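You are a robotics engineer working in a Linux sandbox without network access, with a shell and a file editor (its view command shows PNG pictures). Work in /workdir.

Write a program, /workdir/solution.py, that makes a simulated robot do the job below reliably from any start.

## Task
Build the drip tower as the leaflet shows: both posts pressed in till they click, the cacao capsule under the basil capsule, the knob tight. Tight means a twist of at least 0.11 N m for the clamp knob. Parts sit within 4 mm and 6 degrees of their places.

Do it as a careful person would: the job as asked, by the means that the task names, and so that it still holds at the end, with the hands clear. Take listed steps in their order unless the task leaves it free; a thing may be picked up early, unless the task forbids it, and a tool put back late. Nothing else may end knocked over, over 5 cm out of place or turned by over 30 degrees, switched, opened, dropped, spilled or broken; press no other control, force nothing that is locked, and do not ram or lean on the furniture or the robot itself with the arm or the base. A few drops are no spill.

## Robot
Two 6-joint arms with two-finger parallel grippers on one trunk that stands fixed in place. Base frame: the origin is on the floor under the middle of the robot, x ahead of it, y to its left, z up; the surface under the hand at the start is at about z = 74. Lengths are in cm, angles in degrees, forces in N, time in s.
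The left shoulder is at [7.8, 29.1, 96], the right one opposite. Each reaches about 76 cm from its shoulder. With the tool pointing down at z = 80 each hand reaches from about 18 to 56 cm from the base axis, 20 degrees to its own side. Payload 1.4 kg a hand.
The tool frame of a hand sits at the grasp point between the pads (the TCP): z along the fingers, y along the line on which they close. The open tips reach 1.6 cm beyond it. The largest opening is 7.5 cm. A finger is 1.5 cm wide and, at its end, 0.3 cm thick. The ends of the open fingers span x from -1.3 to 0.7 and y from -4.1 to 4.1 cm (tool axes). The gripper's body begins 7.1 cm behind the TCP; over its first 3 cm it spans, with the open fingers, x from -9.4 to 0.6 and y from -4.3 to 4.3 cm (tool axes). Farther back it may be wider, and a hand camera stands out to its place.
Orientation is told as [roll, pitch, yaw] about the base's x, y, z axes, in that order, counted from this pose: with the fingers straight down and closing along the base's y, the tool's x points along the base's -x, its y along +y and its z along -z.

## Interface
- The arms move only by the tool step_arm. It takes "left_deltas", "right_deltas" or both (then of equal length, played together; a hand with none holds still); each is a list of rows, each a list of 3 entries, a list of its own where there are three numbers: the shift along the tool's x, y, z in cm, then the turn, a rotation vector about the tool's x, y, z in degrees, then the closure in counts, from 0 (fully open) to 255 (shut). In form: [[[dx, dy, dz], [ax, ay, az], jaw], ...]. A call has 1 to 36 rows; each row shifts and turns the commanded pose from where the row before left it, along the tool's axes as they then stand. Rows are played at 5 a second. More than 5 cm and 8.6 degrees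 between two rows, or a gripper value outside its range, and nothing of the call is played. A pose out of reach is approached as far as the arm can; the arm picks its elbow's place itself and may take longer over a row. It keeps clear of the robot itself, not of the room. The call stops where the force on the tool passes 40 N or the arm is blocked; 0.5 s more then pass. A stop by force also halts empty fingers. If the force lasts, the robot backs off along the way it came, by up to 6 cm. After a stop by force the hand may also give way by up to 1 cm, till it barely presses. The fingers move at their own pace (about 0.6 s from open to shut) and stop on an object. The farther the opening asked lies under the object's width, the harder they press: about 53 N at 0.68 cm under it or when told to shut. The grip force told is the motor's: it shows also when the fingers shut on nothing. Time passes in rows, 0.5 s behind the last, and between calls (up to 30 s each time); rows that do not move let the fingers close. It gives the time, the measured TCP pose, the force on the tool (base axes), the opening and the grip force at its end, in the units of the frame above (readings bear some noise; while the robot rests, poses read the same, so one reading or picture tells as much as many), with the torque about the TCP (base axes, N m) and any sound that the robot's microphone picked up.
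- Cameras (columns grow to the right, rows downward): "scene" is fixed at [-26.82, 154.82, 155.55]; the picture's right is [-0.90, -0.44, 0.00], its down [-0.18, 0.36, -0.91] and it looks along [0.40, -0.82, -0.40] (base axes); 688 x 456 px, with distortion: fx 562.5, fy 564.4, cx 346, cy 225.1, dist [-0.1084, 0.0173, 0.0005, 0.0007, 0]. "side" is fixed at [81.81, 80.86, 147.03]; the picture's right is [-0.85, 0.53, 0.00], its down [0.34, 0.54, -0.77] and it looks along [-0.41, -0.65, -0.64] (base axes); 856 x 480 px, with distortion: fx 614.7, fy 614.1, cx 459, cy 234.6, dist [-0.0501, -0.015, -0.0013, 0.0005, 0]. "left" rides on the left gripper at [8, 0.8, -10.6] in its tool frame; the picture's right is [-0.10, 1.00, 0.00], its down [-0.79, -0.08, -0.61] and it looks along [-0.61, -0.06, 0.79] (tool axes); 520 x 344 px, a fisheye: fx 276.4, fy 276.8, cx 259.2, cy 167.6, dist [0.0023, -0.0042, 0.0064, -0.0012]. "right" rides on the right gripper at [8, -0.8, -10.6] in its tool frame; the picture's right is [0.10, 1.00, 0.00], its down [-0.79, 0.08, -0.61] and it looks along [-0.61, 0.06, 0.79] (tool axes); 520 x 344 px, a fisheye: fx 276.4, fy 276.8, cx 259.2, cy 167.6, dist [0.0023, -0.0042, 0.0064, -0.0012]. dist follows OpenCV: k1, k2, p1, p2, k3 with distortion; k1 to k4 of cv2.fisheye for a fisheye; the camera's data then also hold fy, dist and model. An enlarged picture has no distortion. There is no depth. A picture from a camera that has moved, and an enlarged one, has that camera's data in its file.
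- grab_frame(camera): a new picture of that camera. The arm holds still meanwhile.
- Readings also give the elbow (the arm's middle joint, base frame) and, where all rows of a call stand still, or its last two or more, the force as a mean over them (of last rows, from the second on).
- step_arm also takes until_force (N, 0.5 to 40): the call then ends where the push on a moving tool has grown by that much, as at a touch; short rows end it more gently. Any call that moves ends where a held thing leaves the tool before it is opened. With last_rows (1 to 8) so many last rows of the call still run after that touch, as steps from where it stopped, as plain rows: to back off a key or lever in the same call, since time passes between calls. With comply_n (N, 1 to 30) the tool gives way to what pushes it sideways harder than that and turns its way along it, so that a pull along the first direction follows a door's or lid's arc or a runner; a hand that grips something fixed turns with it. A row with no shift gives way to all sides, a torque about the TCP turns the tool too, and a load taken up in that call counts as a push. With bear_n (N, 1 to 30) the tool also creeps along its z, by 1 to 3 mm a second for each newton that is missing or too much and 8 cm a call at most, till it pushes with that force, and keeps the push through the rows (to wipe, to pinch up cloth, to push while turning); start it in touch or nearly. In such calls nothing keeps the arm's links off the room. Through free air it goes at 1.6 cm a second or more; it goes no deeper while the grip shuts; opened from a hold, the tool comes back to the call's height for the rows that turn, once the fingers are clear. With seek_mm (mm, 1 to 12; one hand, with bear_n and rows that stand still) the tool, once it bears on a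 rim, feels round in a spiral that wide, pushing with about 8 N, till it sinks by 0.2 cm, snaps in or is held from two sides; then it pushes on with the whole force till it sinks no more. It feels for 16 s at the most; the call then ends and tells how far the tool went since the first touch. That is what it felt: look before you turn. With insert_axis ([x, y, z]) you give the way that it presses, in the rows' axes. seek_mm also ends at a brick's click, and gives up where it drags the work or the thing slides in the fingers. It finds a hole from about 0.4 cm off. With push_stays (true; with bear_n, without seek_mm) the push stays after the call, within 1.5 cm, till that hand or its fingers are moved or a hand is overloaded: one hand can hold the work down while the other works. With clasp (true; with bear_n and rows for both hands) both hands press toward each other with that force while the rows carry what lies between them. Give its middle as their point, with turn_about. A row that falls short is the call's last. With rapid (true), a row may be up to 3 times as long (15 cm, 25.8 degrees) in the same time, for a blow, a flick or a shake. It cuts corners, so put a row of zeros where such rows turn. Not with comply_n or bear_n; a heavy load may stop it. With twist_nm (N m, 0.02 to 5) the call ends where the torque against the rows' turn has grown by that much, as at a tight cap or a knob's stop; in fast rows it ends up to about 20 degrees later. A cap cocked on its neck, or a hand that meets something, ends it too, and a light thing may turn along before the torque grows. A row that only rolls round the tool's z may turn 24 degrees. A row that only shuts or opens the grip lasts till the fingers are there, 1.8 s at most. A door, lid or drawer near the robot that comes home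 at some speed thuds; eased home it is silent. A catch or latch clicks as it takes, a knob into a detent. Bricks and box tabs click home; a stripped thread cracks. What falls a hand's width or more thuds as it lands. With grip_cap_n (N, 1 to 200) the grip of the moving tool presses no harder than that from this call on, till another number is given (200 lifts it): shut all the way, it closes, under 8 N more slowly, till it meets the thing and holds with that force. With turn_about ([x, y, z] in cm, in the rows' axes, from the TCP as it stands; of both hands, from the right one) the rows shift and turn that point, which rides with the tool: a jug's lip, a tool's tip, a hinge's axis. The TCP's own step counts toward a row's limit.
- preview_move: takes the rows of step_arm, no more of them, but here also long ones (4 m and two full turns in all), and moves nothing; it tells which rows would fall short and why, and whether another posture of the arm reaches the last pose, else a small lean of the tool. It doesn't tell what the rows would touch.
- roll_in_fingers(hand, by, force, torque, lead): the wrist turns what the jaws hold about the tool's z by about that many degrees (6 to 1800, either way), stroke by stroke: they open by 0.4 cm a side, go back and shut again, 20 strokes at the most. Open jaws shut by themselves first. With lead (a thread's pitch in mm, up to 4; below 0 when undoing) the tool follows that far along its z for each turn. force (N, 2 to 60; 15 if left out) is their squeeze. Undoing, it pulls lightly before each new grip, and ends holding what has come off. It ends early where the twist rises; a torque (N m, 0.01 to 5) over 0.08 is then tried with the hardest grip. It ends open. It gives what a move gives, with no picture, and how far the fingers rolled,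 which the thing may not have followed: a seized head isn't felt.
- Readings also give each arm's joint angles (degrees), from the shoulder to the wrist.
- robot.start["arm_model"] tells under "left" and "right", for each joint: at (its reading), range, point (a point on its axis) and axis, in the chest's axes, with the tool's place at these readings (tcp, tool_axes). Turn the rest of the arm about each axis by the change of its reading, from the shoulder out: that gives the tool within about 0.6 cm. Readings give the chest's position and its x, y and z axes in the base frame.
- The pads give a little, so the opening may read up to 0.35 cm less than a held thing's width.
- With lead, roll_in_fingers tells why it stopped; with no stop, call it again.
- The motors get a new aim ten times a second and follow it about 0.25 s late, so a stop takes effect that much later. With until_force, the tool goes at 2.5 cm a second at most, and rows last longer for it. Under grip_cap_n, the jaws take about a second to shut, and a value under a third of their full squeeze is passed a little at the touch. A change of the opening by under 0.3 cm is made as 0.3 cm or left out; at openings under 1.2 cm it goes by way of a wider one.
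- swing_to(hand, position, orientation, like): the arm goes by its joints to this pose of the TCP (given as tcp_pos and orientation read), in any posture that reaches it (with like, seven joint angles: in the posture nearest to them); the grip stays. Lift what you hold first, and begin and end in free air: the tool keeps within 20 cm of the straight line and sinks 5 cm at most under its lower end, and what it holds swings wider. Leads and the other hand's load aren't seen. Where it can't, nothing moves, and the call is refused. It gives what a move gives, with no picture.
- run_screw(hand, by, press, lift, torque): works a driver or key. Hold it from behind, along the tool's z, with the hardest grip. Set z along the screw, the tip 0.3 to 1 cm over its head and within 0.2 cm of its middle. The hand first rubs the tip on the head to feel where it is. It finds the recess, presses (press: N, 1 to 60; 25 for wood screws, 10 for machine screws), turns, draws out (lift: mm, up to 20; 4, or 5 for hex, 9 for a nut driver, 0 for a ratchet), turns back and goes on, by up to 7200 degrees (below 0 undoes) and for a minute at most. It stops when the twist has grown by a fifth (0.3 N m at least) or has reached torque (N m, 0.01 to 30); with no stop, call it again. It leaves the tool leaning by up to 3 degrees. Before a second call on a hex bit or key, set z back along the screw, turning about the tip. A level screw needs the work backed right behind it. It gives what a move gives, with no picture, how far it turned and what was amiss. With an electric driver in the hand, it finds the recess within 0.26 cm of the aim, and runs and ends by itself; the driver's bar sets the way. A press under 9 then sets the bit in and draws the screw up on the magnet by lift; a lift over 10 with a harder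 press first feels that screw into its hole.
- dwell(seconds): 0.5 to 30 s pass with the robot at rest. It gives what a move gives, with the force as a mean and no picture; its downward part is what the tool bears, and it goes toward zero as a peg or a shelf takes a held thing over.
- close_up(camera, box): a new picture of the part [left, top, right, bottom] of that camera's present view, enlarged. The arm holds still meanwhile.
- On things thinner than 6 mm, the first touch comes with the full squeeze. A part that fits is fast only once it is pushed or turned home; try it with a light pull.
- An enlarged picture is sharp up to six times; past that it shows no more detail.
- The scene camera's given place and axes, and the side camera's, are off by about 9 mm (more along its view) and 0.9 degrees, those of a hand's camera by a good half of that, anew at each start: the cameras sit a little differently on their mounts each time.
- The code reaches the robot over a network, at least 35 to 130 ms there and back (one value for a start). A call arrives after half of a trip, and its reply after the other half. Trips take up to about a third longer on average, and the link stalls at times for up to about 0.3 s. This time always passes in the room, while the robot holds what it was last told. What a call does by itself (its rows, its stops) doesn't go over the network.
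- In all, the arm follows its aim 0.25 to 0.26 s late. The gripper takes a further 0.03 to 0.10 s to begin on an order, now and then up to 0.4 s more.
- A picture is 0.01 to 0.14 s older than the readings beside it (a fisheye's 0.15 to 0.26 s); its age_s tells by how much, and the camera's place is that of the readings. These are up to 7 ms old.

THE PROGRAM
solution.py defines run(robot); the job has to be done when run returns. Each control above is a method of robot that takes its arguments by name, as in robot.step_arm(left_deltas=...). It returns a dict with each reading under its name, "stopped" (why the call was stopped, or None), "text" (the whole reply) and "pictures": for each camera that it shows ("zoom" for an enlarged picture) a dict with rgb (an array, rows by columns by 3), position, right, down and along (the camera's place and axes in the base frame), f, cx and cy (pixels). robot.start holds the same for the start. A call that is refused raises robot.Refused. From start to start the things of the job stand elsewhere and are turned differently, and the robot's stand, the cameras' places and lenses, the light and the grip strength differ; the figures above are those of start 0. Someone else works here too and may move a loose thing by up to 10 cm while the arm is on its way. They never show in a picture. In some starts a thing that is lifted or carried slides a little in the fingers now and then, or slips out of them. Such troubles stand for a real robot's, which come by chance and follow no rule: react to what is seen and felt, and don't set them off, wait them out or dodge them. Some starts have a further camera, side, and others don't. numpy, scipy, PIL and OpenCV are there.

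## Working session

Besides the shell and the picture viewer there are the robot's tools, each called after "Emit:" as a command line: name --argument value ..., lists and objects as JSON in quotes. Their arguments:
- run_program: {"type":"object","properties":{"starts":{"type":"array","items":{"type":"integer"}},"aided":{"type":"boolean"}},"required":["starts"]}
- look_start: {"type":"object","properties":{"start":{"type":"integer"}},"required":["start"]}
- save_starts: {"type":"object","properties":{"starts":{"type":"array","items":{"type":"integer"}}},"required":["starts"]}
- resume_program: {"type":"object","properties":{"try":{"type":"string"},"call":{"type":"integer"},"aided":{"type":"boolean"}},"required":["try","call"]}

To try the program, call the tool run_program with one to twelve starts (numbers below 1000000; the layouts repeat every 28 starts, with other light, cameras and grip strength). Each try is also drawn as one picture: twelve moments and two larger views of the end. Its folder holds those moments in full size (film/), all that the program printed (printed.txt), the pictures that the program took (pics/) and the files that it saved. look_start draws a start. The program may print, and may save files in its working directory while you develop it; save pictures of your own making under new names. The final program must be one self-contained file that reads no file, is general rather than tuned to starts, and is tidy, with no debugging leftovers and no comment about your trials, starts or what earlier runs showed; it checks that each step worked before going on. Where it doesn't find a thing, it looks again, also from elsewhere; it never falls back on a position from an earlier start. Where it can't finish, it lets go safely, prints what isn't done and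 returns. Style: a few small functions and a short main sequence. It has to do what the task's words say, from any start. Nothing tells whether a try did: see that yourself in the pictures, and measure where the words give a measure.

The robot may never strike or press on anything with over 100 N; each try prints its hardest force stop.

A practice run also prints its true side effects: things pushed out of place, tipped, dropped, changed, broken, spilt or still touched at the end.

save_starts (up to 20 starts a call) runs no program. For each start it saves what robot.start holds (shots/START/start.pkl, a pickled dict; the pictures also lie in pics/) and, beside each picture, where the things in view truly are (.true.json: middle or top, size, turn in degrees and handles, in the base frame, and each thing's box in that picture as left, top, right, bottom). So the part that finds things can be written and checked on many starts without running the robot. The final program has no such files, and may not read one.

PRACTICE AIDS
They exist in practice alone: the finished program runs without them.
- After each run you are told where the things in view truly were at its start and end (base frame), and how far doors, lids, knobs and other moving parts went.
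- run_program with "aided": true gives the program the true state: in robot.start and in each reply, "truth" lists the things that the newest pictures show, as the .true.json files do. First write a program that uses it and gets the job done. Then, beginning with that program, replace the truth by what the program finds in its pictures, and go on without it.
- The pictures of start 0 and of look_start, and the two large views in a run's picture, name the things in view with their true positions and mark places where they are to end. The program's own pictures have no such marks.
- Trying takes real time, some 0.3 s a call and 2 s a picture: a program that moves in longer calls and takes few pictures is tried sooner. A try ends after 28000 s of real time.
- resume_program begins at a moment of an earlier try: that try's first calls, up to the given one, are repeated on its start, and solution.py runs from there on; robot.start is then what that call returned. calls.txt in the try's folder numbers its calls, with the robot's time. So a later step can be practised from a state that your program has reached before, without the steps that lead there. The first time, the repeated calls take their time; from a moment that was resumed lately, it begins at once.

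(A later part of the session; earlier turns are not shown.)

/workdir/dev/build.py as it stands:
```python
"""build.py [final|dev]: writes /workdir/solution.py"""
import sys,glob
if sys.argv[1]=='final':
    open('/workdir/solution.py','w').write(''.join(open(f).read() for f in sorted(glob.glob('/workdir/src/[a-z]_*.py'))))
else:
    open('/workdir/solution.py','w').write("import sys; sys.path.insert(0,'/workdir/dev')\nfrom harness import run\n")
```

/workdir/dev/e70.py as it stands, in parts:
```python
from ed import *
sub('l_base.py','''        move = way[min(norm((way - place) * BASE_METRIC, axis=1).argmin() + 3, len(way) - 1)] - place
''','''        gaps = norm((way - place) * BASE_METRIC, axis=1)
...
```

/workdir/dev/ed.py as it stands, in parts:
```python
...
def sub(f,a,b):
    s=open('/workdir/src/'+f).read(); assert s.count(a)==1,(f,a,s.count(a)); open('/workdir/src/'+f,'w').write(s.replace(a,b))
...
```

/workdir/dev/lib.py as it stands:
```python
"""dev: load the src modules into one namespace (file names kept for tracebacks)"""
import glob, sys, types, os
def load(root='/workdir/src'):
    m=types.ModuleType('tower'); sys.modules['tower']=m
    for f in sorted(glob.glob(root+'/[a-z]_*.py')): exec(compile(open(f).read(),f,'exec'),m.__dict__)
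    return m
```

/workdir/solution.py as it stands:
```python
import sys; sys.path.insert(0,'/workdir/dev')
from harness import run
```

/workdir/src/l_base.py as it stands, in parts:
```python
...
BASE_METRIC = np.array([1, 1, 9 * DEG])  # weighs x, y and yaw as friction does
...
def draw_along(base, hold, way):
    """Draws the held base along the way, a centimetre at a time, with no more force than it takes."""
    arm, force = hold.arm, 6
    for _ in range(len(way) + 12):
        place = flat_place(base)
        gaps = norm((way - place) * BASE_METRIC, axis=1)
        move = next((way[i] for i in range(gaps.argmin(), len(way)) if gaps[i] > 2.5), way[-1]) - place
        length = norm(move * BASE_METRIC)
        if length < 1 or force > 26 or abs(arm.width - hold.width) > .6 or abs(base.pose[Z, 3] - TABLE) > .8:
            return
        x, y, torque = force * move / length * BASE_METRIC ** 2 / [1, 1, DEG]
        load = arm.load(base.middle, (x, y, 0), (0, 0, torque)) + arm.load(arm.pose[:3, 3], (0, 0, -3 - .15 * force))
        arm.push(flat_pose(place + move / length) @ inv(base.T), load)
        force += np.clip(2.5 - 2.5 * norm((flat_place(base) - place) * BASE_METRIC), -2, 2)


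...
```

```bash
cd /workdir/dev; export OMP_NUM_THREADS=1 OPENBLAS_NUM_THREADS=1; cat > e71.py <<'EOF'
from ed import *
sub('l_base.py','''        gaps = norm((way - place) * BASE_METRIC, axis=1)
        move = next((way[i] for i in range(gaps.argmin(), len(way)) if gaps[i] > 2.5), way[-1]) - place
''','''        while len(way) > 1 and norm((way[0] - place) * BASE_METRIC) < 2.5:
            way = way[1:]
        move = way[0] - place
''')
EOF
python e71.py; python build.py dev; W=230 ./lg 032_start17 | grep -v "push" | grep -A70 "DROPPED short" | head -120; cat ../runs/032_start17/printed.txt | tail; cat ../src/h_find.py ../src/h_propped.py ../src/i_look.py
```

```text
 388 DROPPED short post [62.07 -10.38 95.61]
 390 lies [[43.7, -15.4, 76.7], 90, -43.0]
 390 !! Stopped injected drop
 390 clear_hands
 392 let_go right .00
 395 advance short post
 395 search short post
 395 search_round short post
 410 missing [('short post', .6, array([67., -14., 75.])), ('large ring arm', .61, array([48., -29., 74.]))] leaning []
 410 search_round short post
 425 missing [('short post', .45, array([68., -12., 74.])), ('large ring arm', .61, array([48., -29., 74.]))] leaning []
 425 survey_all
 503 missing [('short post', .57, array([64., 7., 78.])), ('large ring arm', .74, array([41., -14., 74.]))] leaning []
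 503 search_round short post
 518 missing [('short post', .65, array([78., -5., 79.])), ('large ring arm', .74, array([41., -14., 74.]))] leaning []
 518 !! Trouble the short post cannot be found
 518 clear_hands
 520 advance short post
 520 search short post
 520 search_round short post
 535 missing [('short post', .65, array([78., -5., 79.])), ('large ring arm', .74, array([41., -14., 74.]))] leaning []
 535 search_round short post
 551 missing [('short post', .49, array([88., 7., 79.])), ('large ring arm', .74, array([41., -14., 74.]))] leaning []
 551 survey_all
 624 missing [('short post', .55, array([64., -25., 79.]))] leaning [('large ring arm', 88)]
 624 search_round short post
 639 missing [('short post', .59, array([77., -18., 80.]))] leaning [('large ring arm', 88)]
 639 !! Trouble the short post cannot be found
 639 clear_hands
 641 advance short post
 641 search short post
 641 search_round short post
 656 missing [('short post', .59, array([77., -18., 80.]))] leaning [('large ring arm', 88)]
 656 search_round short post
 671 missing [('short post', .56, array([70., -14., 78.]))] leaning [('large ring arm', 88)]
 671 survey_all
 749 missing [('short post', .6, array([81., -17., 74.]))] leaning [('large ring arm', 91)]
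 749 search_round short post
 764 missing [('short post', .56, array([81., -2., 79.])), ('large ring arm', .64, array([87., -23., 86.]))] leaning []
 764 !! Trouble the short post cannot be found
 764 clear_hands
 766 advance short post
 766 search short post
 766 search_round short post
 781 missing [('short post', .56, array([81., -2., 79.])), ('large ring arm', .64, array([87., -23., 86.]))] leaning []
 781 search_round short post
 797 missing [('short post', .45, array([68., -3., 74.])), ('large ring arm', .64, array([87., -23., 86.]))] leaning []
 797 survey_all
 890 missing [('short post', .54, array([95., -7., 75.])), ('large ring arm', .77, array([69., -24., 86.]))] leaning []
 890 !! Trouble the short post cannot be found
 890 clear_hands
 892 advance short post
 892 search short post
 892 search_round short post
 907 missing [('short post', .54, array([95., -7., 75.])), ('large ring arm', .77, array([69., -24., 86.]))] leaning []
 907 search_round short post
 907 survey_all
 990 missing [('short post', .63, array([74., 8., 75.]))] leaning [('large ring arm', 83)]
 990 search_round short post
1005 missing [('short post', .44, array([69., -5., 74.]))] leaning [('large ring arm', 83)]
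1005 !! Trouble the short post cannot be found
1005 clear_hands
1007 advance short post
1007 search short post
1007 search_round short post
1022 missing [('short post', .57, array([66., 12., 76.]))] leaning [('large ring arm', 83)]
1022 search_round short post
1037 missing [('short post', .47, array([68., -6., 74.]))] leaning [('large ring arm', 83)]
1037 survey_all
1115 missing [('short post', .58, array([66., 12., 76.]))] leaning [('large ring arm', 90)]
1115 search_round short post
short post: the short post cannot be found
short post: the short post cannot be found
short post: the short post cannot be found
short post: the short post cannot be found
short post: the short post cannot be found
short post: the short post cannot be found
short post: the short post cannot be found
short post: the short post cannot be found
ended: Trouble('the short post could not be built in')
4 built; calls 1364 wall 3193 cpu 1326 MB 508


# ---------------------------------------------------------------- finding the things

SURVEY = [  # swing from the shoulder (outward), distance from it, height, the tool's turn beyond the swing, its tilt
    (28, 26, 96, 10, -4), (-5, 23, 94, -25, -10), (-45, 28, 96, 15, -3), (-48, 40, 100, 25, 8), (-30, 47, 100, -15, 18),
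    (-22, 36, 101, 0, 14), (-8, 46, 99, 22, 15), (8, 36, 100, -15, 12), (20, 44, 100, -5, 16)]
UPPER_HALVES = (30, 0, 280, 230), (240, 0, 490, 230)
WHOLE_TABLE = (16, -64), (88, 72)
USUAL_SCORE = {FLASK: .76, GLASS: .82, RESERVOIR: .8, LID: .88, SPREADER: .9, KNOB: .9}
BROWN, GREEN, GOLD = ((.15, -1), (2, 2)), ((-2, .3), (-.1, 2)), ((-1, .3), (2, 2))  # ranges of tint beyond the table's
TINTS = {  # a ring on the part, a tint, and the least and the greatest share of the ring that has it
    CACAO: (ring(1.3, 2.1), BROWN, .2, 1), BASIL: (ring(1.3, 2.1), GREEN, .2, 1),
    RESERVOIR: (ring(3.1, 3.2), GOLD, .2, 1), GLASS: (ring(2.85, 3.7), GOLD, 0, .25)}


class TopView:
    """What several views show of level planes over a region of the table, with the known things left out."""
    CELL, BORDER = .2, 120

    def __init__(self, views, region, known=()):
        self.origin = np.array(region[0], float)
        self.cells = (np.subtract(region[1], region[0]) / self.CELL / 8).astype(int) * 8
        self.sources, self.fields = [], {}
        for view in views:
            masks = [view.picture.mask(thing.shape.solids, inv(view.camera) @ thing.pose) for thing in known]
            self.sources.append((view.picture, view.camera, np.min([view.free] + masks, 0)))

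    def place(self, row, column):
        return self.origin + self.CELL * np.array([row, column])

    def planes(self, height):
        """For each view, the plane at this height as an image (rows along x), and how much each cell counts."""
        grid = np.moveaxis(np.mgrid[3.5:self.cells[0]:8, 3.5:self.cells[1]:8], 0, -1) * self.CELL + self.origin
        points = np.dstack([grid, np.full(grid.shape[:2], TABLE + height)])
        for picture, camera, free in self.sources:
            seen = apply(inv(camera), points)
            maps = np.dstack([picture.pixels(seen), 1 / (1 + (norm(seen, axis=2) / 40) ** 6)]).astype(np.float32)
            u, v, weight = cv2.split(cv2.resize(maps, tuple(self.cells[::-1])))
            yield cv2.remap(picture.smooth, u, v, cv2.INTER_LINEAR), weight * cv2.remap(free, u, v, cv2.INTER_NEAREST)

    def field(self, height):
        """The two layers of the views' mean edge field in the plane at this height, with an empty border."""
        if height not in self.fields:
            total, weights = 0, .05
            for image, weight in self.planes(height):
                total, weights = total + edge_field(image) * weight[..., None], weights + weight
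            field = cv2.GaussianBlur(total / weights[..., None], (0, 0), .8)
            self.fields[height] = [np.pad(layer, self.BORDER) for layer in cv2.split(field)]
        return self.fields[height]

    def candidates(self, shape, count):
        """The poses on the table at which an upright shape's level edges show best."""
        level = np.abs(shape.directions[:, Z]) < .01
        yaws, stride = (np.arange(0, 360, 5), 2) if shape.symmetry < 4 else ([0], 1)
        points, directions, scores = shape.points[level][::stride], shape.directions[level][::stride], []
        for yaw in yaws:
            spots, tangents, score = apply(turn(Z, yaw), points), apply(turn(Z, yaw), directions), 0
            starts = np.round(spots[:, :2] / self.CELL).astype(int) + self.BORDER
            for (i, j), z, (a, b) in zip(starts, spots[:, Z], doubled(tangents)):
                window = np.s_[i:i + self.cells[0]:stride, j:j + self.cells[1]:stride]
                score = score + a * self.field(round(z * 4) / 4)[0][window] - b * self.field(round(z * 4) / 4)[1][window]
            scores.append(score)
        which = np.argmax(scores, 0)
        return [shift(*self.place(stride * i, stride * j), TABLE) @ turn(Z, yaws[which[i, j]])
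                for i, j in peaks(np.max(scores, 0), 11, count)]

    def busy_spots(self, count):
        """The places with the most edges, not counting long straight lines."""
        total, weights = 0, .05
        for image, weight in self.planes(2):
            field = edge_field(image, 3) * weight[..., None]
            lines = norm(cv2.GaussianBlur(field, (0, 0), 30), axis=2)
            total = total + cv2.GaussianBlur(norm(field, axis=2), (0, 0), 10) - 2 * lines
            weights = weights + cv2.blur(weight, (31, 31))
        return [self.place(i, j) for i, j in peaks(total / weights, 31, count)]


def peaks(image, size, count):
    rows, columns = np.nonzero(image == cv2.dilate(image, np.ones((size, size), np.uint8)))
    order = np.argsort(-image[rows, columns])[:count]
    return zip(rows[order], columns[order])


def survey(arm, stray):
    """Views of the arm's side of the table: from each free place a whole picture and two enlarged ones."""
    views = []
    for swing, distance, height, extra, tilt in SURVEY + stray * arm.random.uniform(-1, 1, np.shape(SURVEY)) * [12, 4, 3, 15, 6]:
        place = shoulder(arm.side) @ turn(Z, swing * arm.side) @ shift(distance, 0, height - 96)
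        T = place @ pointing(extra * arm.side, tilt)
        if joint_room(arm.joints_for(T)) > 3 and arm.room(arm.joints_for(T), arm.scene.obstacles(arm)) > 3:
            with suppress(Trouble):
                arm.travel(T)
                views += [arm.snap(box) for box in (None, *UPPER_HALVES)]
    arm.park()
    return views


def survey_all(scene, stray=0):
    for arm in scene.arms:
        arm.opening = FULL_OPENING
        arm.park()
    return [view for arm in scene.arms for view in survey(arm, stray)]


def wood_patches(view):
    """Poses for the base where a view shows a red-brown patch of about its size."""
    top = TopView([view], WHOLE_TABLE)
    image, weight = next(top.planes(2.95))
    tint = np.log(image[..., 0] + 5) - np.log(image[..., 2] + 5)
    for level in np.percentile(tint[weight > .1], 35) + [.2, .35, .5]:
        wood = cv2.morphologyEx(((tint > level) & (weight > .02)).astype(np.uint8), cv2.MORPH_OPEN, np.ones((13, 13)))
        for contour in cv2.findContours(wood, cv2.RETR_EXTERNAL, cv2.CHAIN_APPROX_SIMPLE)[0]:
            middle, sides, angle = cv2.minAreaRect(contour[..., ::-1].copy())
            short, long = np.sort(sides) * top.CELL
            if 8 < short < 16 and 14 < long < 27:
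                for yaw in np.array([0, 180]) + angle + 90 * (sides[0] < sides[1]):
                    yield shift(*top.place(*middle), TABLE) @ turn(Z, yaw)


def find_base(scene, views):
    """Looks for the base with one arm that is not calibrated yet."""
    base, fits = scene[BASE], []
    for view in views:
        for T in wood_patches(view):
            with view:
                guess, prior = inv(view.arm.camera) @ T, np.diag(spread(1.2, 2, 4, 4) ** 2)
                fit = Fit(view.picture, base.shape, guess, prior, scene.screens(view.arm, [base]))
            if fit.score > .65 and fit.count > 100 and (not base.known or abs(wrap(heading(T) - heading(base.T))) < 45):
                fits.append((fit.score ** 3 * fit.count, fit, view, T))
    if fits:
        _, fit, view, T = max(fits, key=lambda entry: entry[0])
        with view:
            if not base.known:
                base.put(T, spread(20, 0, 0, 30))
            scene.absorb(view.arm, base, fit)


def review(scene, views, things):
    """Corrects the estimate by the things in each of the views. Returns the things' mean score."""
    fits = []
    for view in views:
        with view:
            fits += scene.watch(view.arm, view.picture, things).values()
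    return mean_score(fits)


def mean_score(fits):
    return sum(fit.score * fit.count for fit in fits) / (1 + sum(fit.count for fit in fits if fit.count >= 10))


def tints(picture, pixels):
    """How much more red than green, and green than blue, the pixels are."""
    return -np.diff(np.log(picture.sample(pixels[None])[0] + 8), axis=1)


def table_tint(views):
    points = np.moveaxis(np.mgrid[30:60:2, -45:55:2, TABLE:TABLE + 1], 0, -1).reshape(-1, 3)
    samples = []
    for view in views:
        pixels = view.picture.pixels(apply(inv(view.camera), points))
        samples.append(tints(view.picture, pixels)[view.picture.shows(pixels) & (pixels[:, Y] < 120)])
    return np.median(np.vstack(samples), 0)


def right_colour(views, thing):
    if thing.name not in TINTS or (thing.name in CAPSULES and lean(thing.pose) > 45):
        return True
    patch, (low, high), least, most = TINTS[thing.name]
    points = apply(thing.pose, patch)
    tint = np.array([tints(v.picture, v.picture.pixels(apply(inv(v.camera), points))) - v.arm.grey for v in views])
    return least <= ((tint > low) & (tint < high)).all(2).mean() <= most


def best_views(views, shape, T, count):
    """The views that show a shape at T largest and with little of it behind the fingers."""
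    worth = []
    for view in views:
        points = apply(inv(view.camera) @ T, shape.skin)
        pixels = view.picture.pixels(points)
        column, row = pixels[view.picture.shows(pixels)].astype(int).T
        worth.append((view.free[row, column].sum() / len(points)) ** 2 * view.picture.focal[0] ** .5 / norm(points[0]))
    return [views[i] for i in np.argsort(worth)[::-1][:count] if worth[i] > .25 * max(worth)]


def suppose(scene, thing, T):
    """Takes a thing to rest on the table at about T; a rack with the parts still missing. Returns them all."""
    thing.put(T, spread(.3, .02, .2, 3) if lean(T) < 3 else spread(.4, .15, 3, 6))
    parts = [scene[name] for name in NESTS.get(thing.name, ()) if name in RACKED and not scene[name].known]
    for part in parts:
        part.put(T @ NESTS[thing.name][part.name], spread(.1, .05, 1, 2), like=thing)
    return [thing] + parts


def judge(scene, views, thing, T):
    """How well the views together bear out that the thing is at about T; 1 is as well as usual."""
    views, usual = best_views(views, thing.shape, T, 4), USUAL_SCORE.get(thing.name, .95)
    if not views or overlaps(scene, thing, T):
        return 0
    with scene.belief.trial():
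        group = suppose(scene, thing, T)
        score = review(scene, views, group) / usual
        if score > .7:
            score = review(scene, views, group) / usual
        return score * right_colour(views, thing) - .1 * (lean(T) > 170)


def overlaps(scene, thing, T):
    others, middle = scene.known([thing]), apply(T, thing.shape.bounds[0])
    if scene.nests(thing, T):
        return False
    if any(norm((apply(other.pose, solid.middle) - middle)[:2]) < 2
           for other in others if other.name not in BLOCKS for solid in other.shape.solids):
        return True
    return clearance(as_balls(apply(T, thing.shape.skin)), [(other.shape, other.pose) for other in others], False) < -.45


def accept_best(scene, views, guesses, least):
    """Of guesses (thing and pose), takes the convincing ones, best first. The next best are kept as hunches."""
    scores = [judge(scene, views, thing, T) for thing, T in guesses]
    for i in np.argsort(scores)[::-1]:
        thing, T = guesses[i]
        if not thing.known and scores[i] > min(thing.hunch[0], least) and not overlaps(scene, thing, T):
            thing.hunch = scores[i], T
            if scores[i] > least:
                review(scene, best_views(views, thing.shape, T, 6), suppose(scene, thing, T))
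                thing.hunch = 0, None


def resting_poses(shape):
    """The ways in which a shape can rest on the table, with its middle over the origin."""
    hull = ConvexHull(shape.skin[:, ::2])
    faces = norm(np.diff(hull.points[hull.simplices], axis=1)[:, 0], axis=1)
    leans = np.degrees(np.arctan2(hull.equations[:, 0], -hull.equations[:, 1]))[faces > 1.2].round()
    for T in turn(Y, np.unique(np.abs(np.r_[0, leans]))):
        T = shift(*-apply(T, shape.bounds[0])[:2], -apply(T, shape.skin)[:, Z].min()) @ T
        yield from turn(Z, np.arange(0, 360, 360 if abs(lean(T) - 90) > 85 and shape.symmetry > 4 else 15)) @ T


def spot_guesses(scene, views, thing, spots):
    """The poses in which the thing fits best near the spots."""
    fits, poses = [], [T for T in resting_poses(thing.shape) if lean(T) < 1 or thing.name not in BLOCKS]
    for spot in spots:
        for view in best_views(views, thing.shape, shift(*spot, TABLE), 1):
            with scene.belief.trial(), view:
                for T in poses:
                    thing.put(shift(*spot, TABLE) @ T, spread(1.2, .1, 2 * (lean(T) > 1), 7))
                    fit = scene.fit(view.arm, view.picture, thing)
                    fits.append((fit.score * (fit.count > 30) + .1 * (lean(T) < 1), view.arm.camera @ fit.T))
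    return [(thing, T) for _, T in sorted(fits, key=lambda entry: -entry[0])[:12]]


def upright_guesses(top, things):
    return [(thing, T @ flip) for thing in things if not thing.known for T in top.candidates(thing.shape, 8)
            for flip in turn(Z, [0, 180][:1 + (thing.name == POST_RACK)])]


def find(scene, views, things, region):
    """Looks for the things in a region of the views: upright first, then fallen over."""
    whole = [view for view in views if view.picture.fisheye is not None]
    for least in (.93, .87):
        accept_best(scene, views, upright_guesses(TopView(whole, region, scene.known()), things), least)
    for thing in things:
        if not thing.known:
            top = TopView(whole, region, scene.known())
            spots = top.busy_spots(int(top.cells.prod() ** .5 / 30))
            accept_best(scene, views, upright_guesses(top, [thing]) + spot_guesses(scene, views, thing, spots), .82)


def learn_scene(scene, views):
    """Calibrates both arms on the base, ties the frame of the room to it, and finds all other things."""
    for arm in scene.arms:
        own = [view for view in views if view.arm is arm and view.picture.fisheye is not None]
        for view in own[:2]:
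            with view:
                scene.watch_fingers(arm, view.picture)
        find_base(scene, own)
        arm.grey = table_tint(own)
    if scene[BASE].known:
        review(scene, [view for view in views if view.picture.fisheye is not None] * 2, [scene[BASE]])
        scene.belief.update(lambda: (np.zeros(6), scene[BASE].slopes()), 1e-6 * np.eye(6))
        find(scene, views, [t for t in scene.things.values() if not t.known and t.name not in RACKED], WHOLE_TABLE)
        review(scene, views, scene.known())


# ---------------------------------------------------------------- finding a part that leans on another thing or lies on it

class Relief(TopView):
    """How high the low things reach, and the edges round and over them that are not their own."""
    LAYER = .25

    def __init__(self, scene, views, region):
        blocks = [thing for thing in scene.known() if thing.name in BLOCKS]
        super().__init__(views, region, scene.known(blocks))
        for (picture, camera, free), block in itertools.product(self.sources, blocks):
            T = inv(camera) @ block.pose
            points, directions = visible_edges(picture, block.shape, T, [(block.shape, T, -.03)])
            ends = [picture.pixels(apply(T, points + length * directions)) for length in (-.7, .7)]
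            cv2.polylines(free, list(np.stack(ends, 1).round().astype(np.int32)), False, 0, 5)
        self.edges = np.array([self.field(height) for height in np.arange(0, 10, self.LAYER)])
        self.ground = np.zeros(self.edges.shape[2:])
        solids = [apply(thing.pose, solid.vertices) for thing in scene.known() for solid in thing.shape.solids]
        for points in sorted(solids, key=lambda points: points[:, Z].max()):
            if (height := points[:, Z].max() - TABLE) < 5:
                cv2.fillConvexPoly(self.ground, cv2.convexHull(self.cell(points)[::-1].T.copy()), height)

    def cell(self, points):
        cells = ((points[..., :2] - self.origin) / self.CELL + self.BORDER).round()
        return np.moveaxis(cells.clip(0, self.cells + 2 * self.BORDER - 1).astype(np.int32), -1, 0)

    def settle(self, shape, poses):
        """The poses raised or lowered till the shape touches what is under it."""
        skin = apply(poses, shape.skin)
        return shift(z=(TABLE + self.ground[tuple(self.cell(skin))] - skin[..., Z]).max(1)) @ poses

    def scores(self, shape, poses, edges):
        """How well the shape's edges show at each of the poses."""
        stride = 1 + len(shape.points) // 70
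        points = apply(poses, shape.points[::stride])
        x, y, _ = np.moveaxis(poses[:, :3, :3] @ shape.directions[::stride].T, 1, 0)
        (i, j), k = self.cell(points), ((points[..., Z] - TABLE) / self.LAYER).round().astype(int).clip(0, len(edges) - 1)
        return (edges[k, 0, i, j] * (x * x - y * y) - edges[k, 1, i, j] * 2 * x * y).mean(1)


def scatter(shape, poses, random, scale):
    """The poses shifted and tumbled about the shape's middle."""
    moves = shift(*random.normal(0, 1.5 * scale, (3, len(poses))))
    moves[:, :3, :3] = Rotation.from_rotvec(random.normal(0, 20 * DEG * scale, (len(poses), 3))).as_matrix()
    return poses @ shift(*shape.bounds[0]) @ moves @ shift(*-shape.bounds[0])


def propped_guesses(scene, views, thing, region):
    """Strews the part over the region, and then ever closer round the poses in which it shows best."""
    relief = Relief(scene, [view for view in views if view.picture.fisheye is not None], region)
    shape, random, rests = thing.shape, np.random.default_rng(0), np.array(list(resting_poses(thing.shape)))
    poses = shift(*random.uniform(*region, (100000, 2)).T) @ random.choice(rests, 100000)
    for scale, apart in (1, 1.5), (.5, 1.5), (.3, 1.5), (.15, 1.5), (.1, 2.5):
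        edges = gaussian_filter(relief.edges, scale * np.array([2.5, 0, 3, 3]))
        batches = [relief.settle(shape, scatter(shape, batch, random, scale)) for batch in np.array_split(poses, 20)]
        ranked = np.vstack(batches)[np.argsort(-np.hstack([relief.scores(shape, batch, edges) for batch in batches]))]
        keys = np.c_[apply(ranked, shape.bounds[0][None])[:, 0, :2], 3.2 * ranked[:, :3, Z]] / apart
        best = ranked[np.sort(np.unique(keys.round(), axis=0, return_index=True)[1])]
        poses = np.repeat(best[:400], 50, 0)
    return [(thing, T) for T in best[:60]]


# ---------------------------------------------------------------- close looks

class Lost(Trouble):
    """A thing is not where it was seen last."""

    def __init__(self, thing):
        super().__init__(f'the {thing.name} is not where it was')
        self.thing = thing


def zoom(arm, point, radius):
    """A view enlarged to a ball round the point."""
    seen = apply(inv(arm.camera), point)
    centre = arm.lens.pixels(seen)
    half = np.clip(1.15 * radius / norm(seen) * arm.lens.focal[0], 55, 170)
    centre = centre.clip(half + 1, arm.lens.size - half - 1)
    return arm.snap(np.r_[centre - half, centre + half])


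def look(arm, point, radius, things, thorough=False):
    """Corrects the estimate by a close look at the things and whatever else is round the point. Returns the fits."""
    scene, picture = arm.scene, zoom(arm, point, radius).picture
    near = [thing for thing in scene.known(things) if norm(thing.middle - point) < radius + thing.shape.bounds[1] + 3]
    for _ in range(2):
        fits = scene.watch(arm, picture, things + near, things * thorough)
        if mean_score(fits.values()) > SEEN:
            break
        scene.belief.loosen(arm.wobble, 4 * arm.WOBBLE)
    return fits


def is_seen(thing, fit):
    return fit.score > max(.64 * USUAL_SCORE.get(thing.name, .95), SEEN)


def viewpoint(arm, point, things, avoid=(), tilt=35, ranges=(9, 13, 19)):
    """A free pose from which the arm sees the things round the point, across the lines of sight in avoid."""
    scene = arm.scene
    azimuths, tilts, distances = (a.ravel() for a in np.meshgrid(np.arange(-150, 151, 10), np.arange(-5, 66, 10), ranges))
    tools = shift(*point) @ pointing(azimuths, tilts) @ shift((distances - 9) / 2, 0, -distances)
    q, eyes = arm.joints_for(tools), apply(tools, arm.mount.T[None, :3, 3])[:, 0]
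    sights = (point - eyes) / norm(point - eyes, axis=1, keepdims=True)
    costs = ((tilts - tilt) / 30) ** 2 + distances / 10 + norm((q - arm.q) * TRAVEL, axis=1) / 100
    costs += sum(3 * (sights @ line / norm(line)) ** 4 for line in avoid)
    usable = np.flatnonzero(joint_room(q) > 6)
    usable = usable[arm.room(q[usable], scene.obstacles(arm)) > 3]
    if not len(usable):
        raise Trouble(f'the {arm.name} arm finds no place to look from')
    usable = usable[np.argsort(costs[usable])[:40]]
    screens = [(shape, T, -.05) for shape, T in scene.obstacles(arm)]
    for thing in things:
        points = apply(thing.pose, thing.shape.points)
        points = points[np.argsort(norm(points - point, axis=1))[:50]]
        costs[usable] += [4 * hidden(points, eye, screens).mean() for eye in eyes[usable]]
    return tools[usable[np.argmin(costs[usable])]]


def nearest_arm(scene, point):
    return min(scene.arms, key=lambda arm: bool(arm.held) * 100 + norm(arm.root.T[:2, 3] - point[:2]))


def views_round(arm, thing, point):
    """Whole and enlarged views of the table round the point where a thing was, from three places."""
    views, sights, arm.opening = [], [], FULL_OPENING
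    arm.other.park()
    for _ in range(3):
        arm.travel(viewpoint(arm, point, [thing], sights, tilt=10, ranges=(15, 20, 26)))
        views += [arm.snap(), zoom(arm, point, 12), zoom(arm, point, 6)]
        sights.append(point - arm.camera[:3, 3])
    return views


def check_neighbours(scene, views):
    """Forgets the loose things that no longer show where the views should show them."""
    for thing in scene.known(scene.tower):
        clear = [v for v in best_views(views, thing.shape, thing.pose, 3) if norm(v.camera[:3, 3] - thing.middle) < 40]
        fits = []
        for view in clear:
            with view:
                fits.append(scene.fit(view.arm, view.picture, thing))
        fits = [fit for fit in fits if fit.count > .3 * len(thing.shape.points)]
        if fits and not thing.holder and not any(is_seen(thing, fit) for fit in fits):
            thing.known = False


def search_views(scene, views, region):
    """Looks in a region of the views for all that is missing."""
    check_neighbours(scene, views)
    missing = [thing for thing in scene.things.values() if not thing.known]
    accept_best(scene, views, [(thing, P) for thing in missing for P in scene.nests(thing)], .85)
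    find(scene, views, missing, region)


def search_round(scene, thing, guesses=()):
    """Looks closely round the thing's last place. Guesses that other views have led to need to convince less."""
    point = np.r_[thing.middle[:2], TABLE + 2]
    with suppress(Trouble):
        views, region = views_round(nearest_arm(scene, point), thing, point), (point[:2] - 15, point[:2] + 15)
        search_views(scene, views, region)
        if not thing.known and thing.name not in BLOCKS:
            accept_best(scene, views, propped_guesses(scene, views, thing, region), .85)
        accept_best(scene, views, guesses, .74)


def search(scene, thing):
    """Finds a thing: round its last place, then all over the table, and each time also where it has seemed to be."""
    for wide in (False, True):
        if wide and not thing.known:
            search_views(scene, survey_all(scene, stray=1), WHOLE_TABLE)
        elif not wide and thing.middle[X] > 15:
            search_round(scene, thing)
        if not thing.known and thing.hunch[0] > .55:
            thing.T, thing.hunch = thing.hunch[1], (0, None)
            search_round(scene, thing, [(thing, thing.T)])
    if not thing.known:
        raise Trouble(f'the {thing.name} cannot be found')
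```

```bash
cd /workdir/dev; grep -n "stop" harness.py | head; sed -n '/^def run/,$p' harness.py; cat dry.py | head -70
```

```text
53:        r=robot.last; extra=[l for l in r['text'].split('\n') if not re.match(r'(t:|left|right|chest|stops so far)',l)]
112:    if CFG.get('stop'): m.LEAFLET[:]=m.LEAFLET[:CFG['stop']]
def run(robot):
    shutil.copytree('/workdir/src','src',dirs_exist_ok=True); m=lib.load(os.path.abspath('src')); robot=rec.Recorder(robot); S=dict(depth=0,n0=0,t=0); t0=time.time()
    sc=begin(m,robot,S); instrument(m,robot,S,open('log.txt','w'))
    key=re.search(r'start(\d+)',os.getcwd())
    if key and key[1] in CFG.get('drop',{}): inject(m,[getattr(m,n) for n in CFG['drop'][key[1]]])
    if CFG.get('stop'): m.LEAFLET[:]=m.LEAFLET[:CFG['stop']]
    try:
        if CFG.get('extra'): exec(open('/workdir/dev/'+CFG['extra']).read(),{**m.__dict__,'sc':sc,'robot':robot,'m':m})
        else: job(m,sc)
        print('finished')
    except Exception as e: m.say(traceback.format_exc()); print('ended:',repr(e))
    print(len(sc.built),'built; calls',robot.n,f'wall {time.time()-t0:.0f} cpu {time.process_time():.0f} MB {resource.getrusage(0).ru_maxrss//1000}'); save(sc,'end.pkl')
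"""planning only: perfect robot, no vision"""
from off import *
import traceback,os
class Fake:
    Refused=KeyError
    def __init__(s,start): s.start=start; s.n=0
def setup(n):
    st=pickle.load(open(f'/workdir/shots/{n}/start.pkl','rb')); sc=Scene(); R=Fake(st); arms=[Arm(R,sc,k) for k in('left','right')]; tr=truth(n)
    for k,t in tr.items():
        T=tpose(t)
        if k==RESERVOIR and t['tilt']>5:
            near=min((x for x in tr if x!=k),key=lambda x:norm(np.subtract(tr[x]['centre'],t['centre']))); d=np.subtract(tr[near]['centre'],t['centre'])
            W=turn(Z,np.degrees(np.arctan2(d[1],d[0])) if t['tilt']<50 else float(os.environ.get('YAW',200)))@turn(Y,t['tilt']); T=shift(*(np.array(t['centre'])-apply(W,SHAPES[k].bounds[0]))[:2],74-apply(W,SHAPES[k].skin)[:,2].min())@W
        sc[k].put(T,np.zeros(6))
    d=np.subtract(tr[NEEDLE]['centre'],tr[LONG_POST]['centre'])
    sc[POST_RACK].put(shift(*tr[SHORT_POST]['centre'][:2],74)@turn(Z,np.degrees(np.arctan2(d[1],d[0]))),np.zeros(6))
    sc[FUNNEL_RACK].put(shift(*tr[FUNNEL]['centre'][:2],74)@turn(Z,tr[FUNNEL]['yaw']),np.zeros(6))
    for a in arms: a.q=a.command=a.joints_for(a.home)
    return sc
def play(s,path,**k):
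    s.robot.n+=1; s.command=path[-1]; s.q=path[-1]-s.bias; s.width=s.opening if s.opening>0 else s.want
    if k.get('twist_nm'): s.scene[KNOB].T=seat(s.scene,LEAFLET[11]); raise Stopped('torque')
Arm.rest=lambda s,t:None
Arm.play=play
SL=Arm.slide; Arm.slide=lambda s,T,step=1,load=0:(SL(s,T,step),setattr(s.scene,'clicked',s.scene.clicked or np.any(load)))
PU=Arm.push; Arm.push=lambda s,T,load,step=1:(PU(s,T,0*load,step),setattr(s.scene,'clicked',True))
m.is_wedged=lambda *a:False; m.look=lambda *a:{}
m.sight=lambda *a:None; m.look_from_both_sides=lambda *a:(True,True)
out=[]
m.shows_at_seat=lambda sc,st,P:(sc[st.name].put(seat(sc,st),np.zeros(6)),True)[1]
m.print=lambda *a:out[-1:]==['!!'+' '.join(a)] or out.append('!!'+' '.join(a))
PD=m.put_down

m.lower=lambda a,P,*x:(a.slide(P@inv(a.held.T)),0)[1]
def wrapf(name,f):
    g=getattr(m,name)
    def w(*a,**k): f(*a,**k); return g(*a,**k)
    setattr(m,name,w)
def ft(th,g):
    out.append(f"{th.name.split()[0 if th.name in(CACAO,BASIL,LONG_POST,SHORT_POST,SMALL_ARM,LARGE_ARM) else -1][:5]}:{g.arm.name[0]}{180-lean(g.T):.0f}({g.cost:.0f})")
wrapf('take',ft); wrapf('reach_for',lambda t,g:setattr(g.arm,'want',g.width)); wrapf('put_down',lambda a,P:out.append(f'>({P[0,3]:.0f},{P[1,3]:.0f})')); wrapf('drag',lambda b,h,w:(setattr(h.arm,'want',h.width),out.append(f'drag:{h.arm.name[0]}{180-lean(h.T):.0f}w{h.width}x{len(w)}{w[-1].round()}')))
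wrapf('pull',lambda t,a,T,mv:(setattr(a,'want',0),out.append(f'PULL:{t.name.split()[-1]}:{a.name[0]}{180-lean(T):.0f}{mv[:2].round(1)}')))
m.search=lambda sc,t:setattr(t,'known',True)
if __name__=='__main__':
  for n in map(int,sys.argv[1:]):
    sc=setup(n); out.clear(); t=time.time()
    try:
        m.build(sc); m.withdraw(sc)
    except Trouble as e: out.append('FAIL '+str(e)+' @'+'/'.join(f.name for f in traceback.extract_tb(e.__traceback__)[3:]))
    print(n,f'{time.time()-t:.0f}s',*out,flush=True)
```

```bash
cd /workdir/dev; echo '{"truth":1,"stop":1}' > cfg.json; python build.py dev
```

```text
(no output)
```

Emit:
run_program --starts '[3,15,10,17,23,26]' --aided true

```text
start 3: the program ran to its end; ended at 312 s after 186 calls; force stops 0; side effects: none; picture: runs/033_start3/film.png
truly, at the start (base frame, cm): tower base middle [43.7, 1.6, 75.5], turned -82.0 degrees; small flask middle [24.2, 20.0, 77.2], turned 64.0 degrees; drip funnel middle [45.3, 17.5, 79.1], turned -89.0 degrees; small ring arm middle [32.4, -45.8, 74.8], turned -97.0 degrees; large ring arm middle [56.8, -11.8, 74.8], turned 91.0 degrees; infusion glass middle [55.8, 33.5, 77.4], turned 1.0 degrees; stem filter middle [60.7, 47.6, 77.6], turned 109.0 degrees; cacao capsule middle [25.6, -11.2, 75.1], turned 74.0 degrees; basil capsule middle [24.9, -20.5, 75.1], turned -169.0 degrees; drip spreader middle [25.0, -2.1, 74.8], turned -58.0 degrees; rum reservoir middle [33.6, 39.9, 77.7], turned -46.0 degrees; reservoir lid middle [57.0, 18.7, 74.8], turned -157.0 degrees; valve needle middle [47.7, -31.4, 78.5], turned -90.0 degrees; long post middle [47.8, -18.3, 84.0], turned -90.0 degrees; short post middle [47.7, -24.8, 83.0], turned -90.0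 degrees; clamp knob middle [29.6, -28.8, 75.3], turned 176.0 degrees
truly, at the end (base frame, cm): tower base middle [40.3, 0.9, 75.5], turned -163.0 degrees; small flask middle [36.9, -0.2, 79.6], turned 26.0 degrees; drip funnel middle [45.3, 17.5, 79.1], turned -89.0 degrees; small ring arm middle [32.4, -45.8, 74.8], turned -97.0 degrees; large ring arm middle [56.8, -11.8, 74.8], turned 91.0 degrees; infusion glass middle [55.8, 33.5, 77.4], turned 1.0 degrees; stem filter middle [60.7, 47.6, 77.6], turned 109.0 degrees; cacao capsule middle [25.6, -11.2, 75.1], turned 74.0 degrees; basil capsule middle [24.9, -20.5, 75.1], turned -169.0 degrees; drip spreader middle [25.0, -2.1, 74.8], turned -58.0 degrees; rum reservoir middle [33.6, 39.9, 77.7], turned -46.0 degrees; reservoir lid middle [57.0, 18.7, 74.8], turned -157.0 degrees; valve needle middle [47.7, -31.4, 78.5], turned -90.0 degrees; long post middle [47.8, -18.3, 84.0], turned -90.0 degrees; short post middle [47.7, -24.8, 83.0], turned -90.0 degrees; clamp knob middle [29.6, -28.8, 75.3], turned 176.0 degrees
finished
1 built; calls 186 wall 463 cpu 67 MB 503

start 15: the program ran to its end; ended at 405 s after 240 calls; force stops 0; side effects: none; picture: runs/033_start15/film.png
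truly, at the start (base frame, cm): tower base middle [52.0, 2.2, 75.5], turned 75.0 degrees; small flask middle [31.1, 28.7, 77.2], turned 66.0 degrees; drip funnel middle [57.2, 23.0, 79.1], turned -90.0 degrees; small ring arm middle [33.0, -12.6, 74.8], turned 154.0 degrees; large ring arm middle [47.1, -18.8, 74.8], turned -100.0 degrees; infusion glass middle [66.3, 44.6, 77.4], turned -47.0 degrees; stem filter middle [65.5, 8.3, 77.6], turned -115.0 degrees; cacao capsule middle [51.1, -34.0, 75.1], turned -57.0 degrees; basil capsule middle [35.3, -28.5, 75.1], turned 25.0 degrees; drip spreader middle [43.8, 40.2, 74.8], turned 26.0 degrees; rum reservoir middle [47.0, 28.7, 77.7], turned 128.0 degrees; reservoir lid middle [35.0, 9.7, 74.8], turned 95.0 degrees; valve needle middle [66.8, -17.6, 78.5], turned -86.0 degrees; long post middle [65.9, -4.6, 84.0], turned -86.0 degrees; short post middle [66.3, -11.1, 83.0], turned -86.0 degrees; clamp knob middle [30.1, -35.5, 75.3], turned 148.0 degrees
truly, at the end (base frame, cm): tower base middle [38.3, 0.2, 75.5], turned 168.0 degrees; small flask middle [34.9, 0.9, 79.6], turned 24.0 degrees; drip funnel middle [57.2, 23.0, 79.1], turned -90.0 degrees; small ring arm middle [33.0, -12.6, 74.8], turned 154.0 degrees; large ring arm middle [47.1, -18.8, 74.8], turned -100.0 degrees; infusion glass middle [66.3, 44.6, 77.4], turned -47.0 degrees; stem filter middle [65.5, 8.3, 77.6], turned -115.0 degrees; cacao capsule middle [51.1, -34.0, 75.1], turned -57.0 degrees; basil capsule middle [35.3, -28.5, 75.1], turned 25.0 degrees; drip spreader middle [43.8, 40.2, 74.8], turned 26.0 degrees; rum reservoir middle [47.0, 28.7, 77.7], turned 128.0 degrees; reservoir lid middle [36.1, 19.9, 74.8], turned 110.0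 degrees; valve needle middle [66.8, -17.6, 78.5], turned -86.0 degrees; long post middle [65.9, -4.6, 84.0], turned -86.0 degrees; short post middle [66.3, -11.1, 83.0], turned -86.0 degrees; clamp knob middle [30.1, -35.5, 75.3], turned 148.0 degrees
finished
1 built; calls 240 wall 576 cpu 85 MB 532

start 10: the program ran to its end; ended at 760 s after 323 calls; force stops 0; side effects: none; picture: runs/033_start10/film.png
truly, at the start (base frame, cm): tower base middle [63.1, 3.8, 75.5], turned 22.0 degrees; small flask middle [42.6, -1.7, 77.2], turned -8.0 degrees; drip funnel middle [59.1, 20.1, 79.1], turned -95.0 degrees; small ring arm middle [43.7, -16.4, 74.8], turned 111.0 degrees; large ring arm middle [57.8, -25.8, 74.8], turned -91.0 degrees; infusion glass middle [49.7, 41.1, 77.4], turned 86.0 degrees; stem filter middle [42.3, 29.8, 77.6], turned 9.0 degrees; cacao capsule middle [47.3, -45.1, 75.1], turned 6.0 degrees; basil capsule middle [39.0, -31.7, 75.1], turned -15.0 degrees; drip spreader middle [45.1, 10.9, 74.8], turned -154.0 degrees; rum reservoir middle [44.0, 20.7, 77.7], turned -79.0 degrees; reservoir lid middle [70.9, 22.3, 74.8], turned -42.0 degrees; valve needle middle [67.8, -33.1, 78.5], turned -111.0 degrees; long post middle [72.4, -20.8, 84.0], turned -111.0 degrees; short post middle [70.1, -26.9, 83.0], turned -111.0 degrees; clamp knob middle [48.2, -35.4, 75.3], turned 97.0 degrees
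truly, at the end (base frame, cm): tower base middle [37.3, -3.8, 75.5], turned 167.0 degrees; small flask middle [34.0, -3.0, 79.6], turned 8.0 degrees; drip funnel middle [59.1, 20.1, 79.1], turned -95.0 degrees; small ring arm middle [35.5, -22.9, 74.8], turned -180.0 degrees; large ring arm middle [57.8, -25.8, 74.8], turned -91.0 degrees; infusion glass middle [49.7, 41.1, 77.4], turned 86.0 degrees; stem filter middle [42.3, 29.8, 77.6], turned 9.0 degrees; cacao capsule middle [47.3, -45.1, 75.1], turned 6.0 degrees; basil capsule middle [39.0, -31.7, 75.1], turned -15.0 degrees; drip spreader middle [45.1, 10.9, 74.8], turned -154.0 degrees; rum reservoir middle [44.0, 20.7, 77.7], turned -79.0 degrees; reservoir lid middle [70.9, 22.3, 74.8], turned -42.0 degrees; valve needle middle [67.8, -33.1, 78.5], turned -111.0 degrees; long post middle [72.4, -20.8, 84.0], turned -111.0 degrees; short post middle [70.1, -26.9, 83.0], turned -111.0 degrees; clamp knob middle [48.2, -35.4, 75.3], turned 97.0 degrees
finished
1 built; calls 323 wall 946 cpu 86 MB 533

start 17: the program ran to its end; ended at 371 s after 214 calls; force stops 0; side effects: none; picture: runs/033_start17/film.png
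truly, at the start (base frame, cm): tower base middle [41.1, 6.1, 75.5], turned -49.0 degrees; small flask middle [24.8, 11.4, 77.2], turned -102.0 degrees; drip funnel middle [57.9, 24.5, 79.1], turned -84.0 degrees; small ring arm middle [27.2, -15.3, 74.8], turned -74.0 degrees; large ring arm middle [45.1, -17.7, 74.8], turned -49.0 degrees; infusion glass middle [59.2, 2.6, 77.4], turned 131.0 degrees; stem filter middle [37.1, 45.6, 77.6], turned 84.0 degrees; cacao capsule middle [49.6, -36.7, 75.1], turned -76.0 degrees; basil capsule middle [38.9, -41.1, 75.1], turned -148.0 degrees; drip spreader middle [44.8, 47.8, 74.8], turned 27.0 degrees; rum reservoir middle [34.5, 31.3, 77.7], turned 99.0 degrees; reservoir lid middle [36.4, 23.0, 74.8], turned 5.0 degrees; valve needle middle [59.6, -25.1, 78.5], turned -88.0 degrees; long post middle [59.2, -12.0, 84.0], turned -88.0 degrees; short post middle [59.3, -18.5, 83.0], turned -88.0 degrees; clamp knob middle [34.8, -30.3, 75.3], turned 75.0 degrees
truly, at the end (base frame, cm): tower base middle [39.6, -1.4, 75.5], turned -172.0 degrees; small flask middle [36.1, -1.9, 79.6], turned -154.0 degrees; drip funnel middle [57.9, 24.5, 79.1], turned -84.0 degrees; small ring arm middle [27.2, -15.3, 74.8], turned -74.0 degrees; large ring arm middle [45.1, -17.7, 74.8], turned -49.0 degrees; infusion glass middle [59.2, 2.6, 77.4], turned 131.0 degrees; stem filter middle [37.1, 45.6, 77.6], turned 84.0 degrees; cacao capsule middle [49.6, -36.7, 75.1], turned -76.0 degrees; basil capsule middle [38.9, -41.1, 75.1], turned -148.0 degrees; drip spreader middle [44.8, 47.8, 74.8], turned 27.0 degrees; rum reservoir middle [34.5, 31.3, 77.7], turned 99.0 degrees; reservoir lid middle [36.4, 23.0, 74.8], turned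 5.0 degrees; valve needle middle [59.6, -25.1, 78.5], turned -88.0 degrees; long post middle [59.2, -12.0, 84.0], turned -88.0 degrees; short post middle [59.3, -18.5, 83.0], turned -88.0 degrees; clamp knob middle [34.8, -30.3, 75.3], turned 75.0 degrees
finished
1 built; calls 214 wall 545 cpu 77 MB 506

start 23: the program ran to its end; ended at 382 s after 207 calls; force stops 0; side effects: none; picture: runs/033_start23/film.png
truly, at the start (base frame, cm): tower base middle [52.9, -2.0, 75.5], turned -92.0 degrees; small flask middle [38.8, 11.8, 77.2], turned 156.0 degrees; drip funnel middle [64.5, 20.1, 79.1], turned -73.0 degrees; small ring arm middle [41.0, -18.5, 74.8], turned -12.0 degrees; large ring arm middle [68.0, -4.3, 74.8], turned 66.0 degrees; infusion glass middle [36.6, 39.0, 77.4], turned -150.0 degrees; stem filter middle [42.1, -7.9, 77.6], turned 162.0 degrees; cacao capsule middle [53.2, -33.6, 75.1], turned 95.0 degrees; basil capsule middle [53.3, -43.5, 75.1], turned -10.0 degrees; drip spreader middle [44.8, 24.4, 74.8], turned 82.0 degrees; rum reservoir middle [50.3, 44.8, 77.7], turned 163.0 degrees; reservoir lid middle [48.3, 37.3, 74.8], turned 152.0 degrees; valve needle middle [67.5, -32.1, 78.5], turned -109.0 degrees; long post middle [71.8, -19.7, 84.0], turned -109.0 degrees; short post middle [69.6, -25.9, 83.0], turned -109.0 degrees; clamp knob middle [41.7, -32.2, 75.3], turned 129.0 degrees
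truly, at the end (base frame, cm): tower base middle [37.9, -3.4, 75.5], turned -172.0 degrees; small flask middle [34.3, -4.0, 79.6], turned 134.0 degrees; drip funnel middle [64.5, 20.1, 79.1], turned -73.0 degrees; small ring arm middle [41.0, -18.5, 74.8], turned -12.0 degrees; large ring arm middle [68.0, -4.3, 74.8], turned 66.0 degrees; infusion glass middle [36.6, 39.0, 77.4], turned -150.0 degrees; stem filter middle [38.2, -44.1, 77.6], turned 103.0 degrees; cacao capsule middle [53.2, -33.6, 75.1], turned 95.0 degrees; basil capsule middle [53.3, -43.5, 75.1], turned -10.0 degrees; drip spreader middle [44.8, 24.4, 74.8], turned 82.0 degrees; rum reservoir middle [50.3, 44.8, 77.7], turned 163.0 degrees; reservoir lid middle [48.3, 37.3, 74.8], turned 152.0 degrees; valve needle middle [67.5, -32.1, 78.5], turned -109.0 degrees; long post middle [71.8, -19.7, 84.0], turned -109.0 degrees; short post middle [69.6, -25.9, 83.0], turned -109.0 degrees; clamp knob middle [41.7, -32.2, 75.3], turned 129.0 degrees
finished
1 built; calls 207 wall 548 cpu 84 MB 545

start 26: the program ran to its end; ended at 449 s after 239 calls; force stops 0; side effects: none; picture: runs/033_start26/film.png
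truly, at the start (base frame, cm): tower base middle [58.3, 1.8, 75.5], turned 166.0 degrees; small flask middle [30.4, 24.8, 77.2], turned -40.0 degrees; drip funnel middle [56.1, 20.5, 79.1], turned -90.0 degrees; small ring arm middle [34.8, -0.5, 74.8], turned -81.0 degrees; large ring arm middle [48.3, -19.8, 74.8], turned -83.0 degrees; infusion glass middle [37.5, 46.8, 77.4], turned -4.0 degrees; stem filter middle [28.2, 35.1, 77.6], turned 86.0 degrees; cacao capsule middle [39.0, -16.6, 75.1], turned 139.0 degrees; basil capsule middle [54.2, -43.9, 75.1], turned -59.0 degrees; drip spreader middle [45.2, 19.5, 74.8], turned 126.0 degrees; rum reservoir middle [67.6, 18.7, 77.7], turned 17.0 degrees; reservoir lid middle [73.5, 37.0, 74.8], turned -68.0 degrees; valve needle middle [60.7, -24.2, 78.5], turned -93.0 degrees; long post middle [61.4, -11.1, 84.0], turned -93.0 degrees; short post middle [61.1, -17.6, 83.0], turned -93.0 degrees; clamp knob middle [34.3, -33.8, 75.3], turned 79.0 degrees
truly, at the end (base frame, cm): tower base middle [41.1, -3.7, 75.5], turned -178.0 degrees; small flask middle [37.6, -3.8, 79.6], turned -67.0 degrees; drip funnel middle [56.1, 20.5, 79.1], turned -90.0 degrees; small ring arm middle [40.0, -44.5, 74.8], turned 179.0 degrees; large ring arm middle [48.3, -19.8, 74.8], turned -83.0 degrees; infusion glass middle [37.5, 46.8, 77.4], turned -4.0 degrees; stem filter middle [28.2, 35.1, 77.6], turned 86.0 degrees; cacao capsule middle [39.0, -16.6, 75.1], turned 139.0 degrees; basil capsule middle [54.2, -43.9, 75.1], turned -59.0 degrees; drip spreader middle [45.2, 19.5, 74.8], turned 126.0 degrees; rum reservoir middle [67.6, 18.7, 77.7], turned 17.0 degrees; reservoir lid middle [73.5, 37.0, 74.8], turned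 -68.0 degrees; valve needle middle [60.7, -24.2, 78.5], turned -93.0 degrees; long post middle [61.4, -11.1, 84.0], turned -93.0 degrees; short post middle [61.1, -17.6, 83.0], turned -93.0 degrees; clamp knob middle [34.3, -33.8, 75.3], turned 79.0 degrees
small flask: the small ring arm is not where it was
finished
1 built; calls 239 wall 617 cpu 92 MB 523
```

```bash
cd /workdir/dev; for s in 3 15 10 17 23 26; do echo == $s; W=170 ./lg 033_start$s | grep -E "wanted|drag"; done
```

```text
== 3
 94 drag tower base right tilt10 cost1.0
 128 base [38.9 .06] -163 wanted [39.39 -.16 183.24] true [40.3, .9, 75.5] yaw-163.0 tilt0 z[74.0, 77.0]
== 15
 120 drag tower base left tilt10 cost1.0
 157 base [39.86 -.85] 159 wanted [39.38 -.53 171.81] true [39.5, .2, 75.5] yaw160.0 tilt0 z[74.0, 77.0]
 158 drag tower base left tilt10 cost1.0
 178 base [38.63 -.85] 167 wanted [38.56 -.24 175.53] true [38.3, .2, 75.5] yaw168.0 tilt0 z[74.0, 77.0]
== 10
 150 drag tower base right tilt40 cost5.4
 198 base [52.48 -3.82] 52 wanted [51.91 -4.17 54.24] true [51.2, -3.8, 75.5] yaw52.0 tilt0 z[74.0, 77.0]
 199 drag tower base right tilt20 cost1.2
 237 base [44.55 -6.52] 77 wanted [40.38 -6.21 140.72] true [43.3, -6.4, 75.5] yaw77.0 tilt0 z[74.0, 77.0]
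 238 drag tower base left tilt10 cost1.0
 274 base [38.56 -3.82] 167 wanted [38.83 -3.44 181.12] true [37.3, -3.8, 75.5] yaw167.0 tilt0 z[74.0, 77.0]
== 17
 94 drag tower base left tilt10 cost1.0
 131 base [38.82 .11] -140 wanted [39.01 -.95 207.34] true [39.3, .5, 75.5] yaw-139.0 tilt0 z[74.0, 77.0]
 132 drag tower base right tilt10 cost1.0
 158 base [39. -1.76] -172 wanted [39.29 -2.19 181.51] true [39.6, -1.4, 75.5] yaw-172.0 tilt0 z[74.0, 77.0]
== 23
 120 drag tower base right tilt15 cost1.0
 159 base [39.4 -3.31] -171 wanted [39.24 -3.68 182.1] true [37.9, -3.4, 75.5] yaw-172.0 tilt0 z[74.0, 77.0]
== 26
 147 drag tower base left tilt20 cost1.2
 185 base [40.7 -3.03] -177 wanted [39.95 -3.32 180.58] true [41.1, -3.7, 75.5] yaw-178.0 tilt0 z[74.0, 77.0]
```

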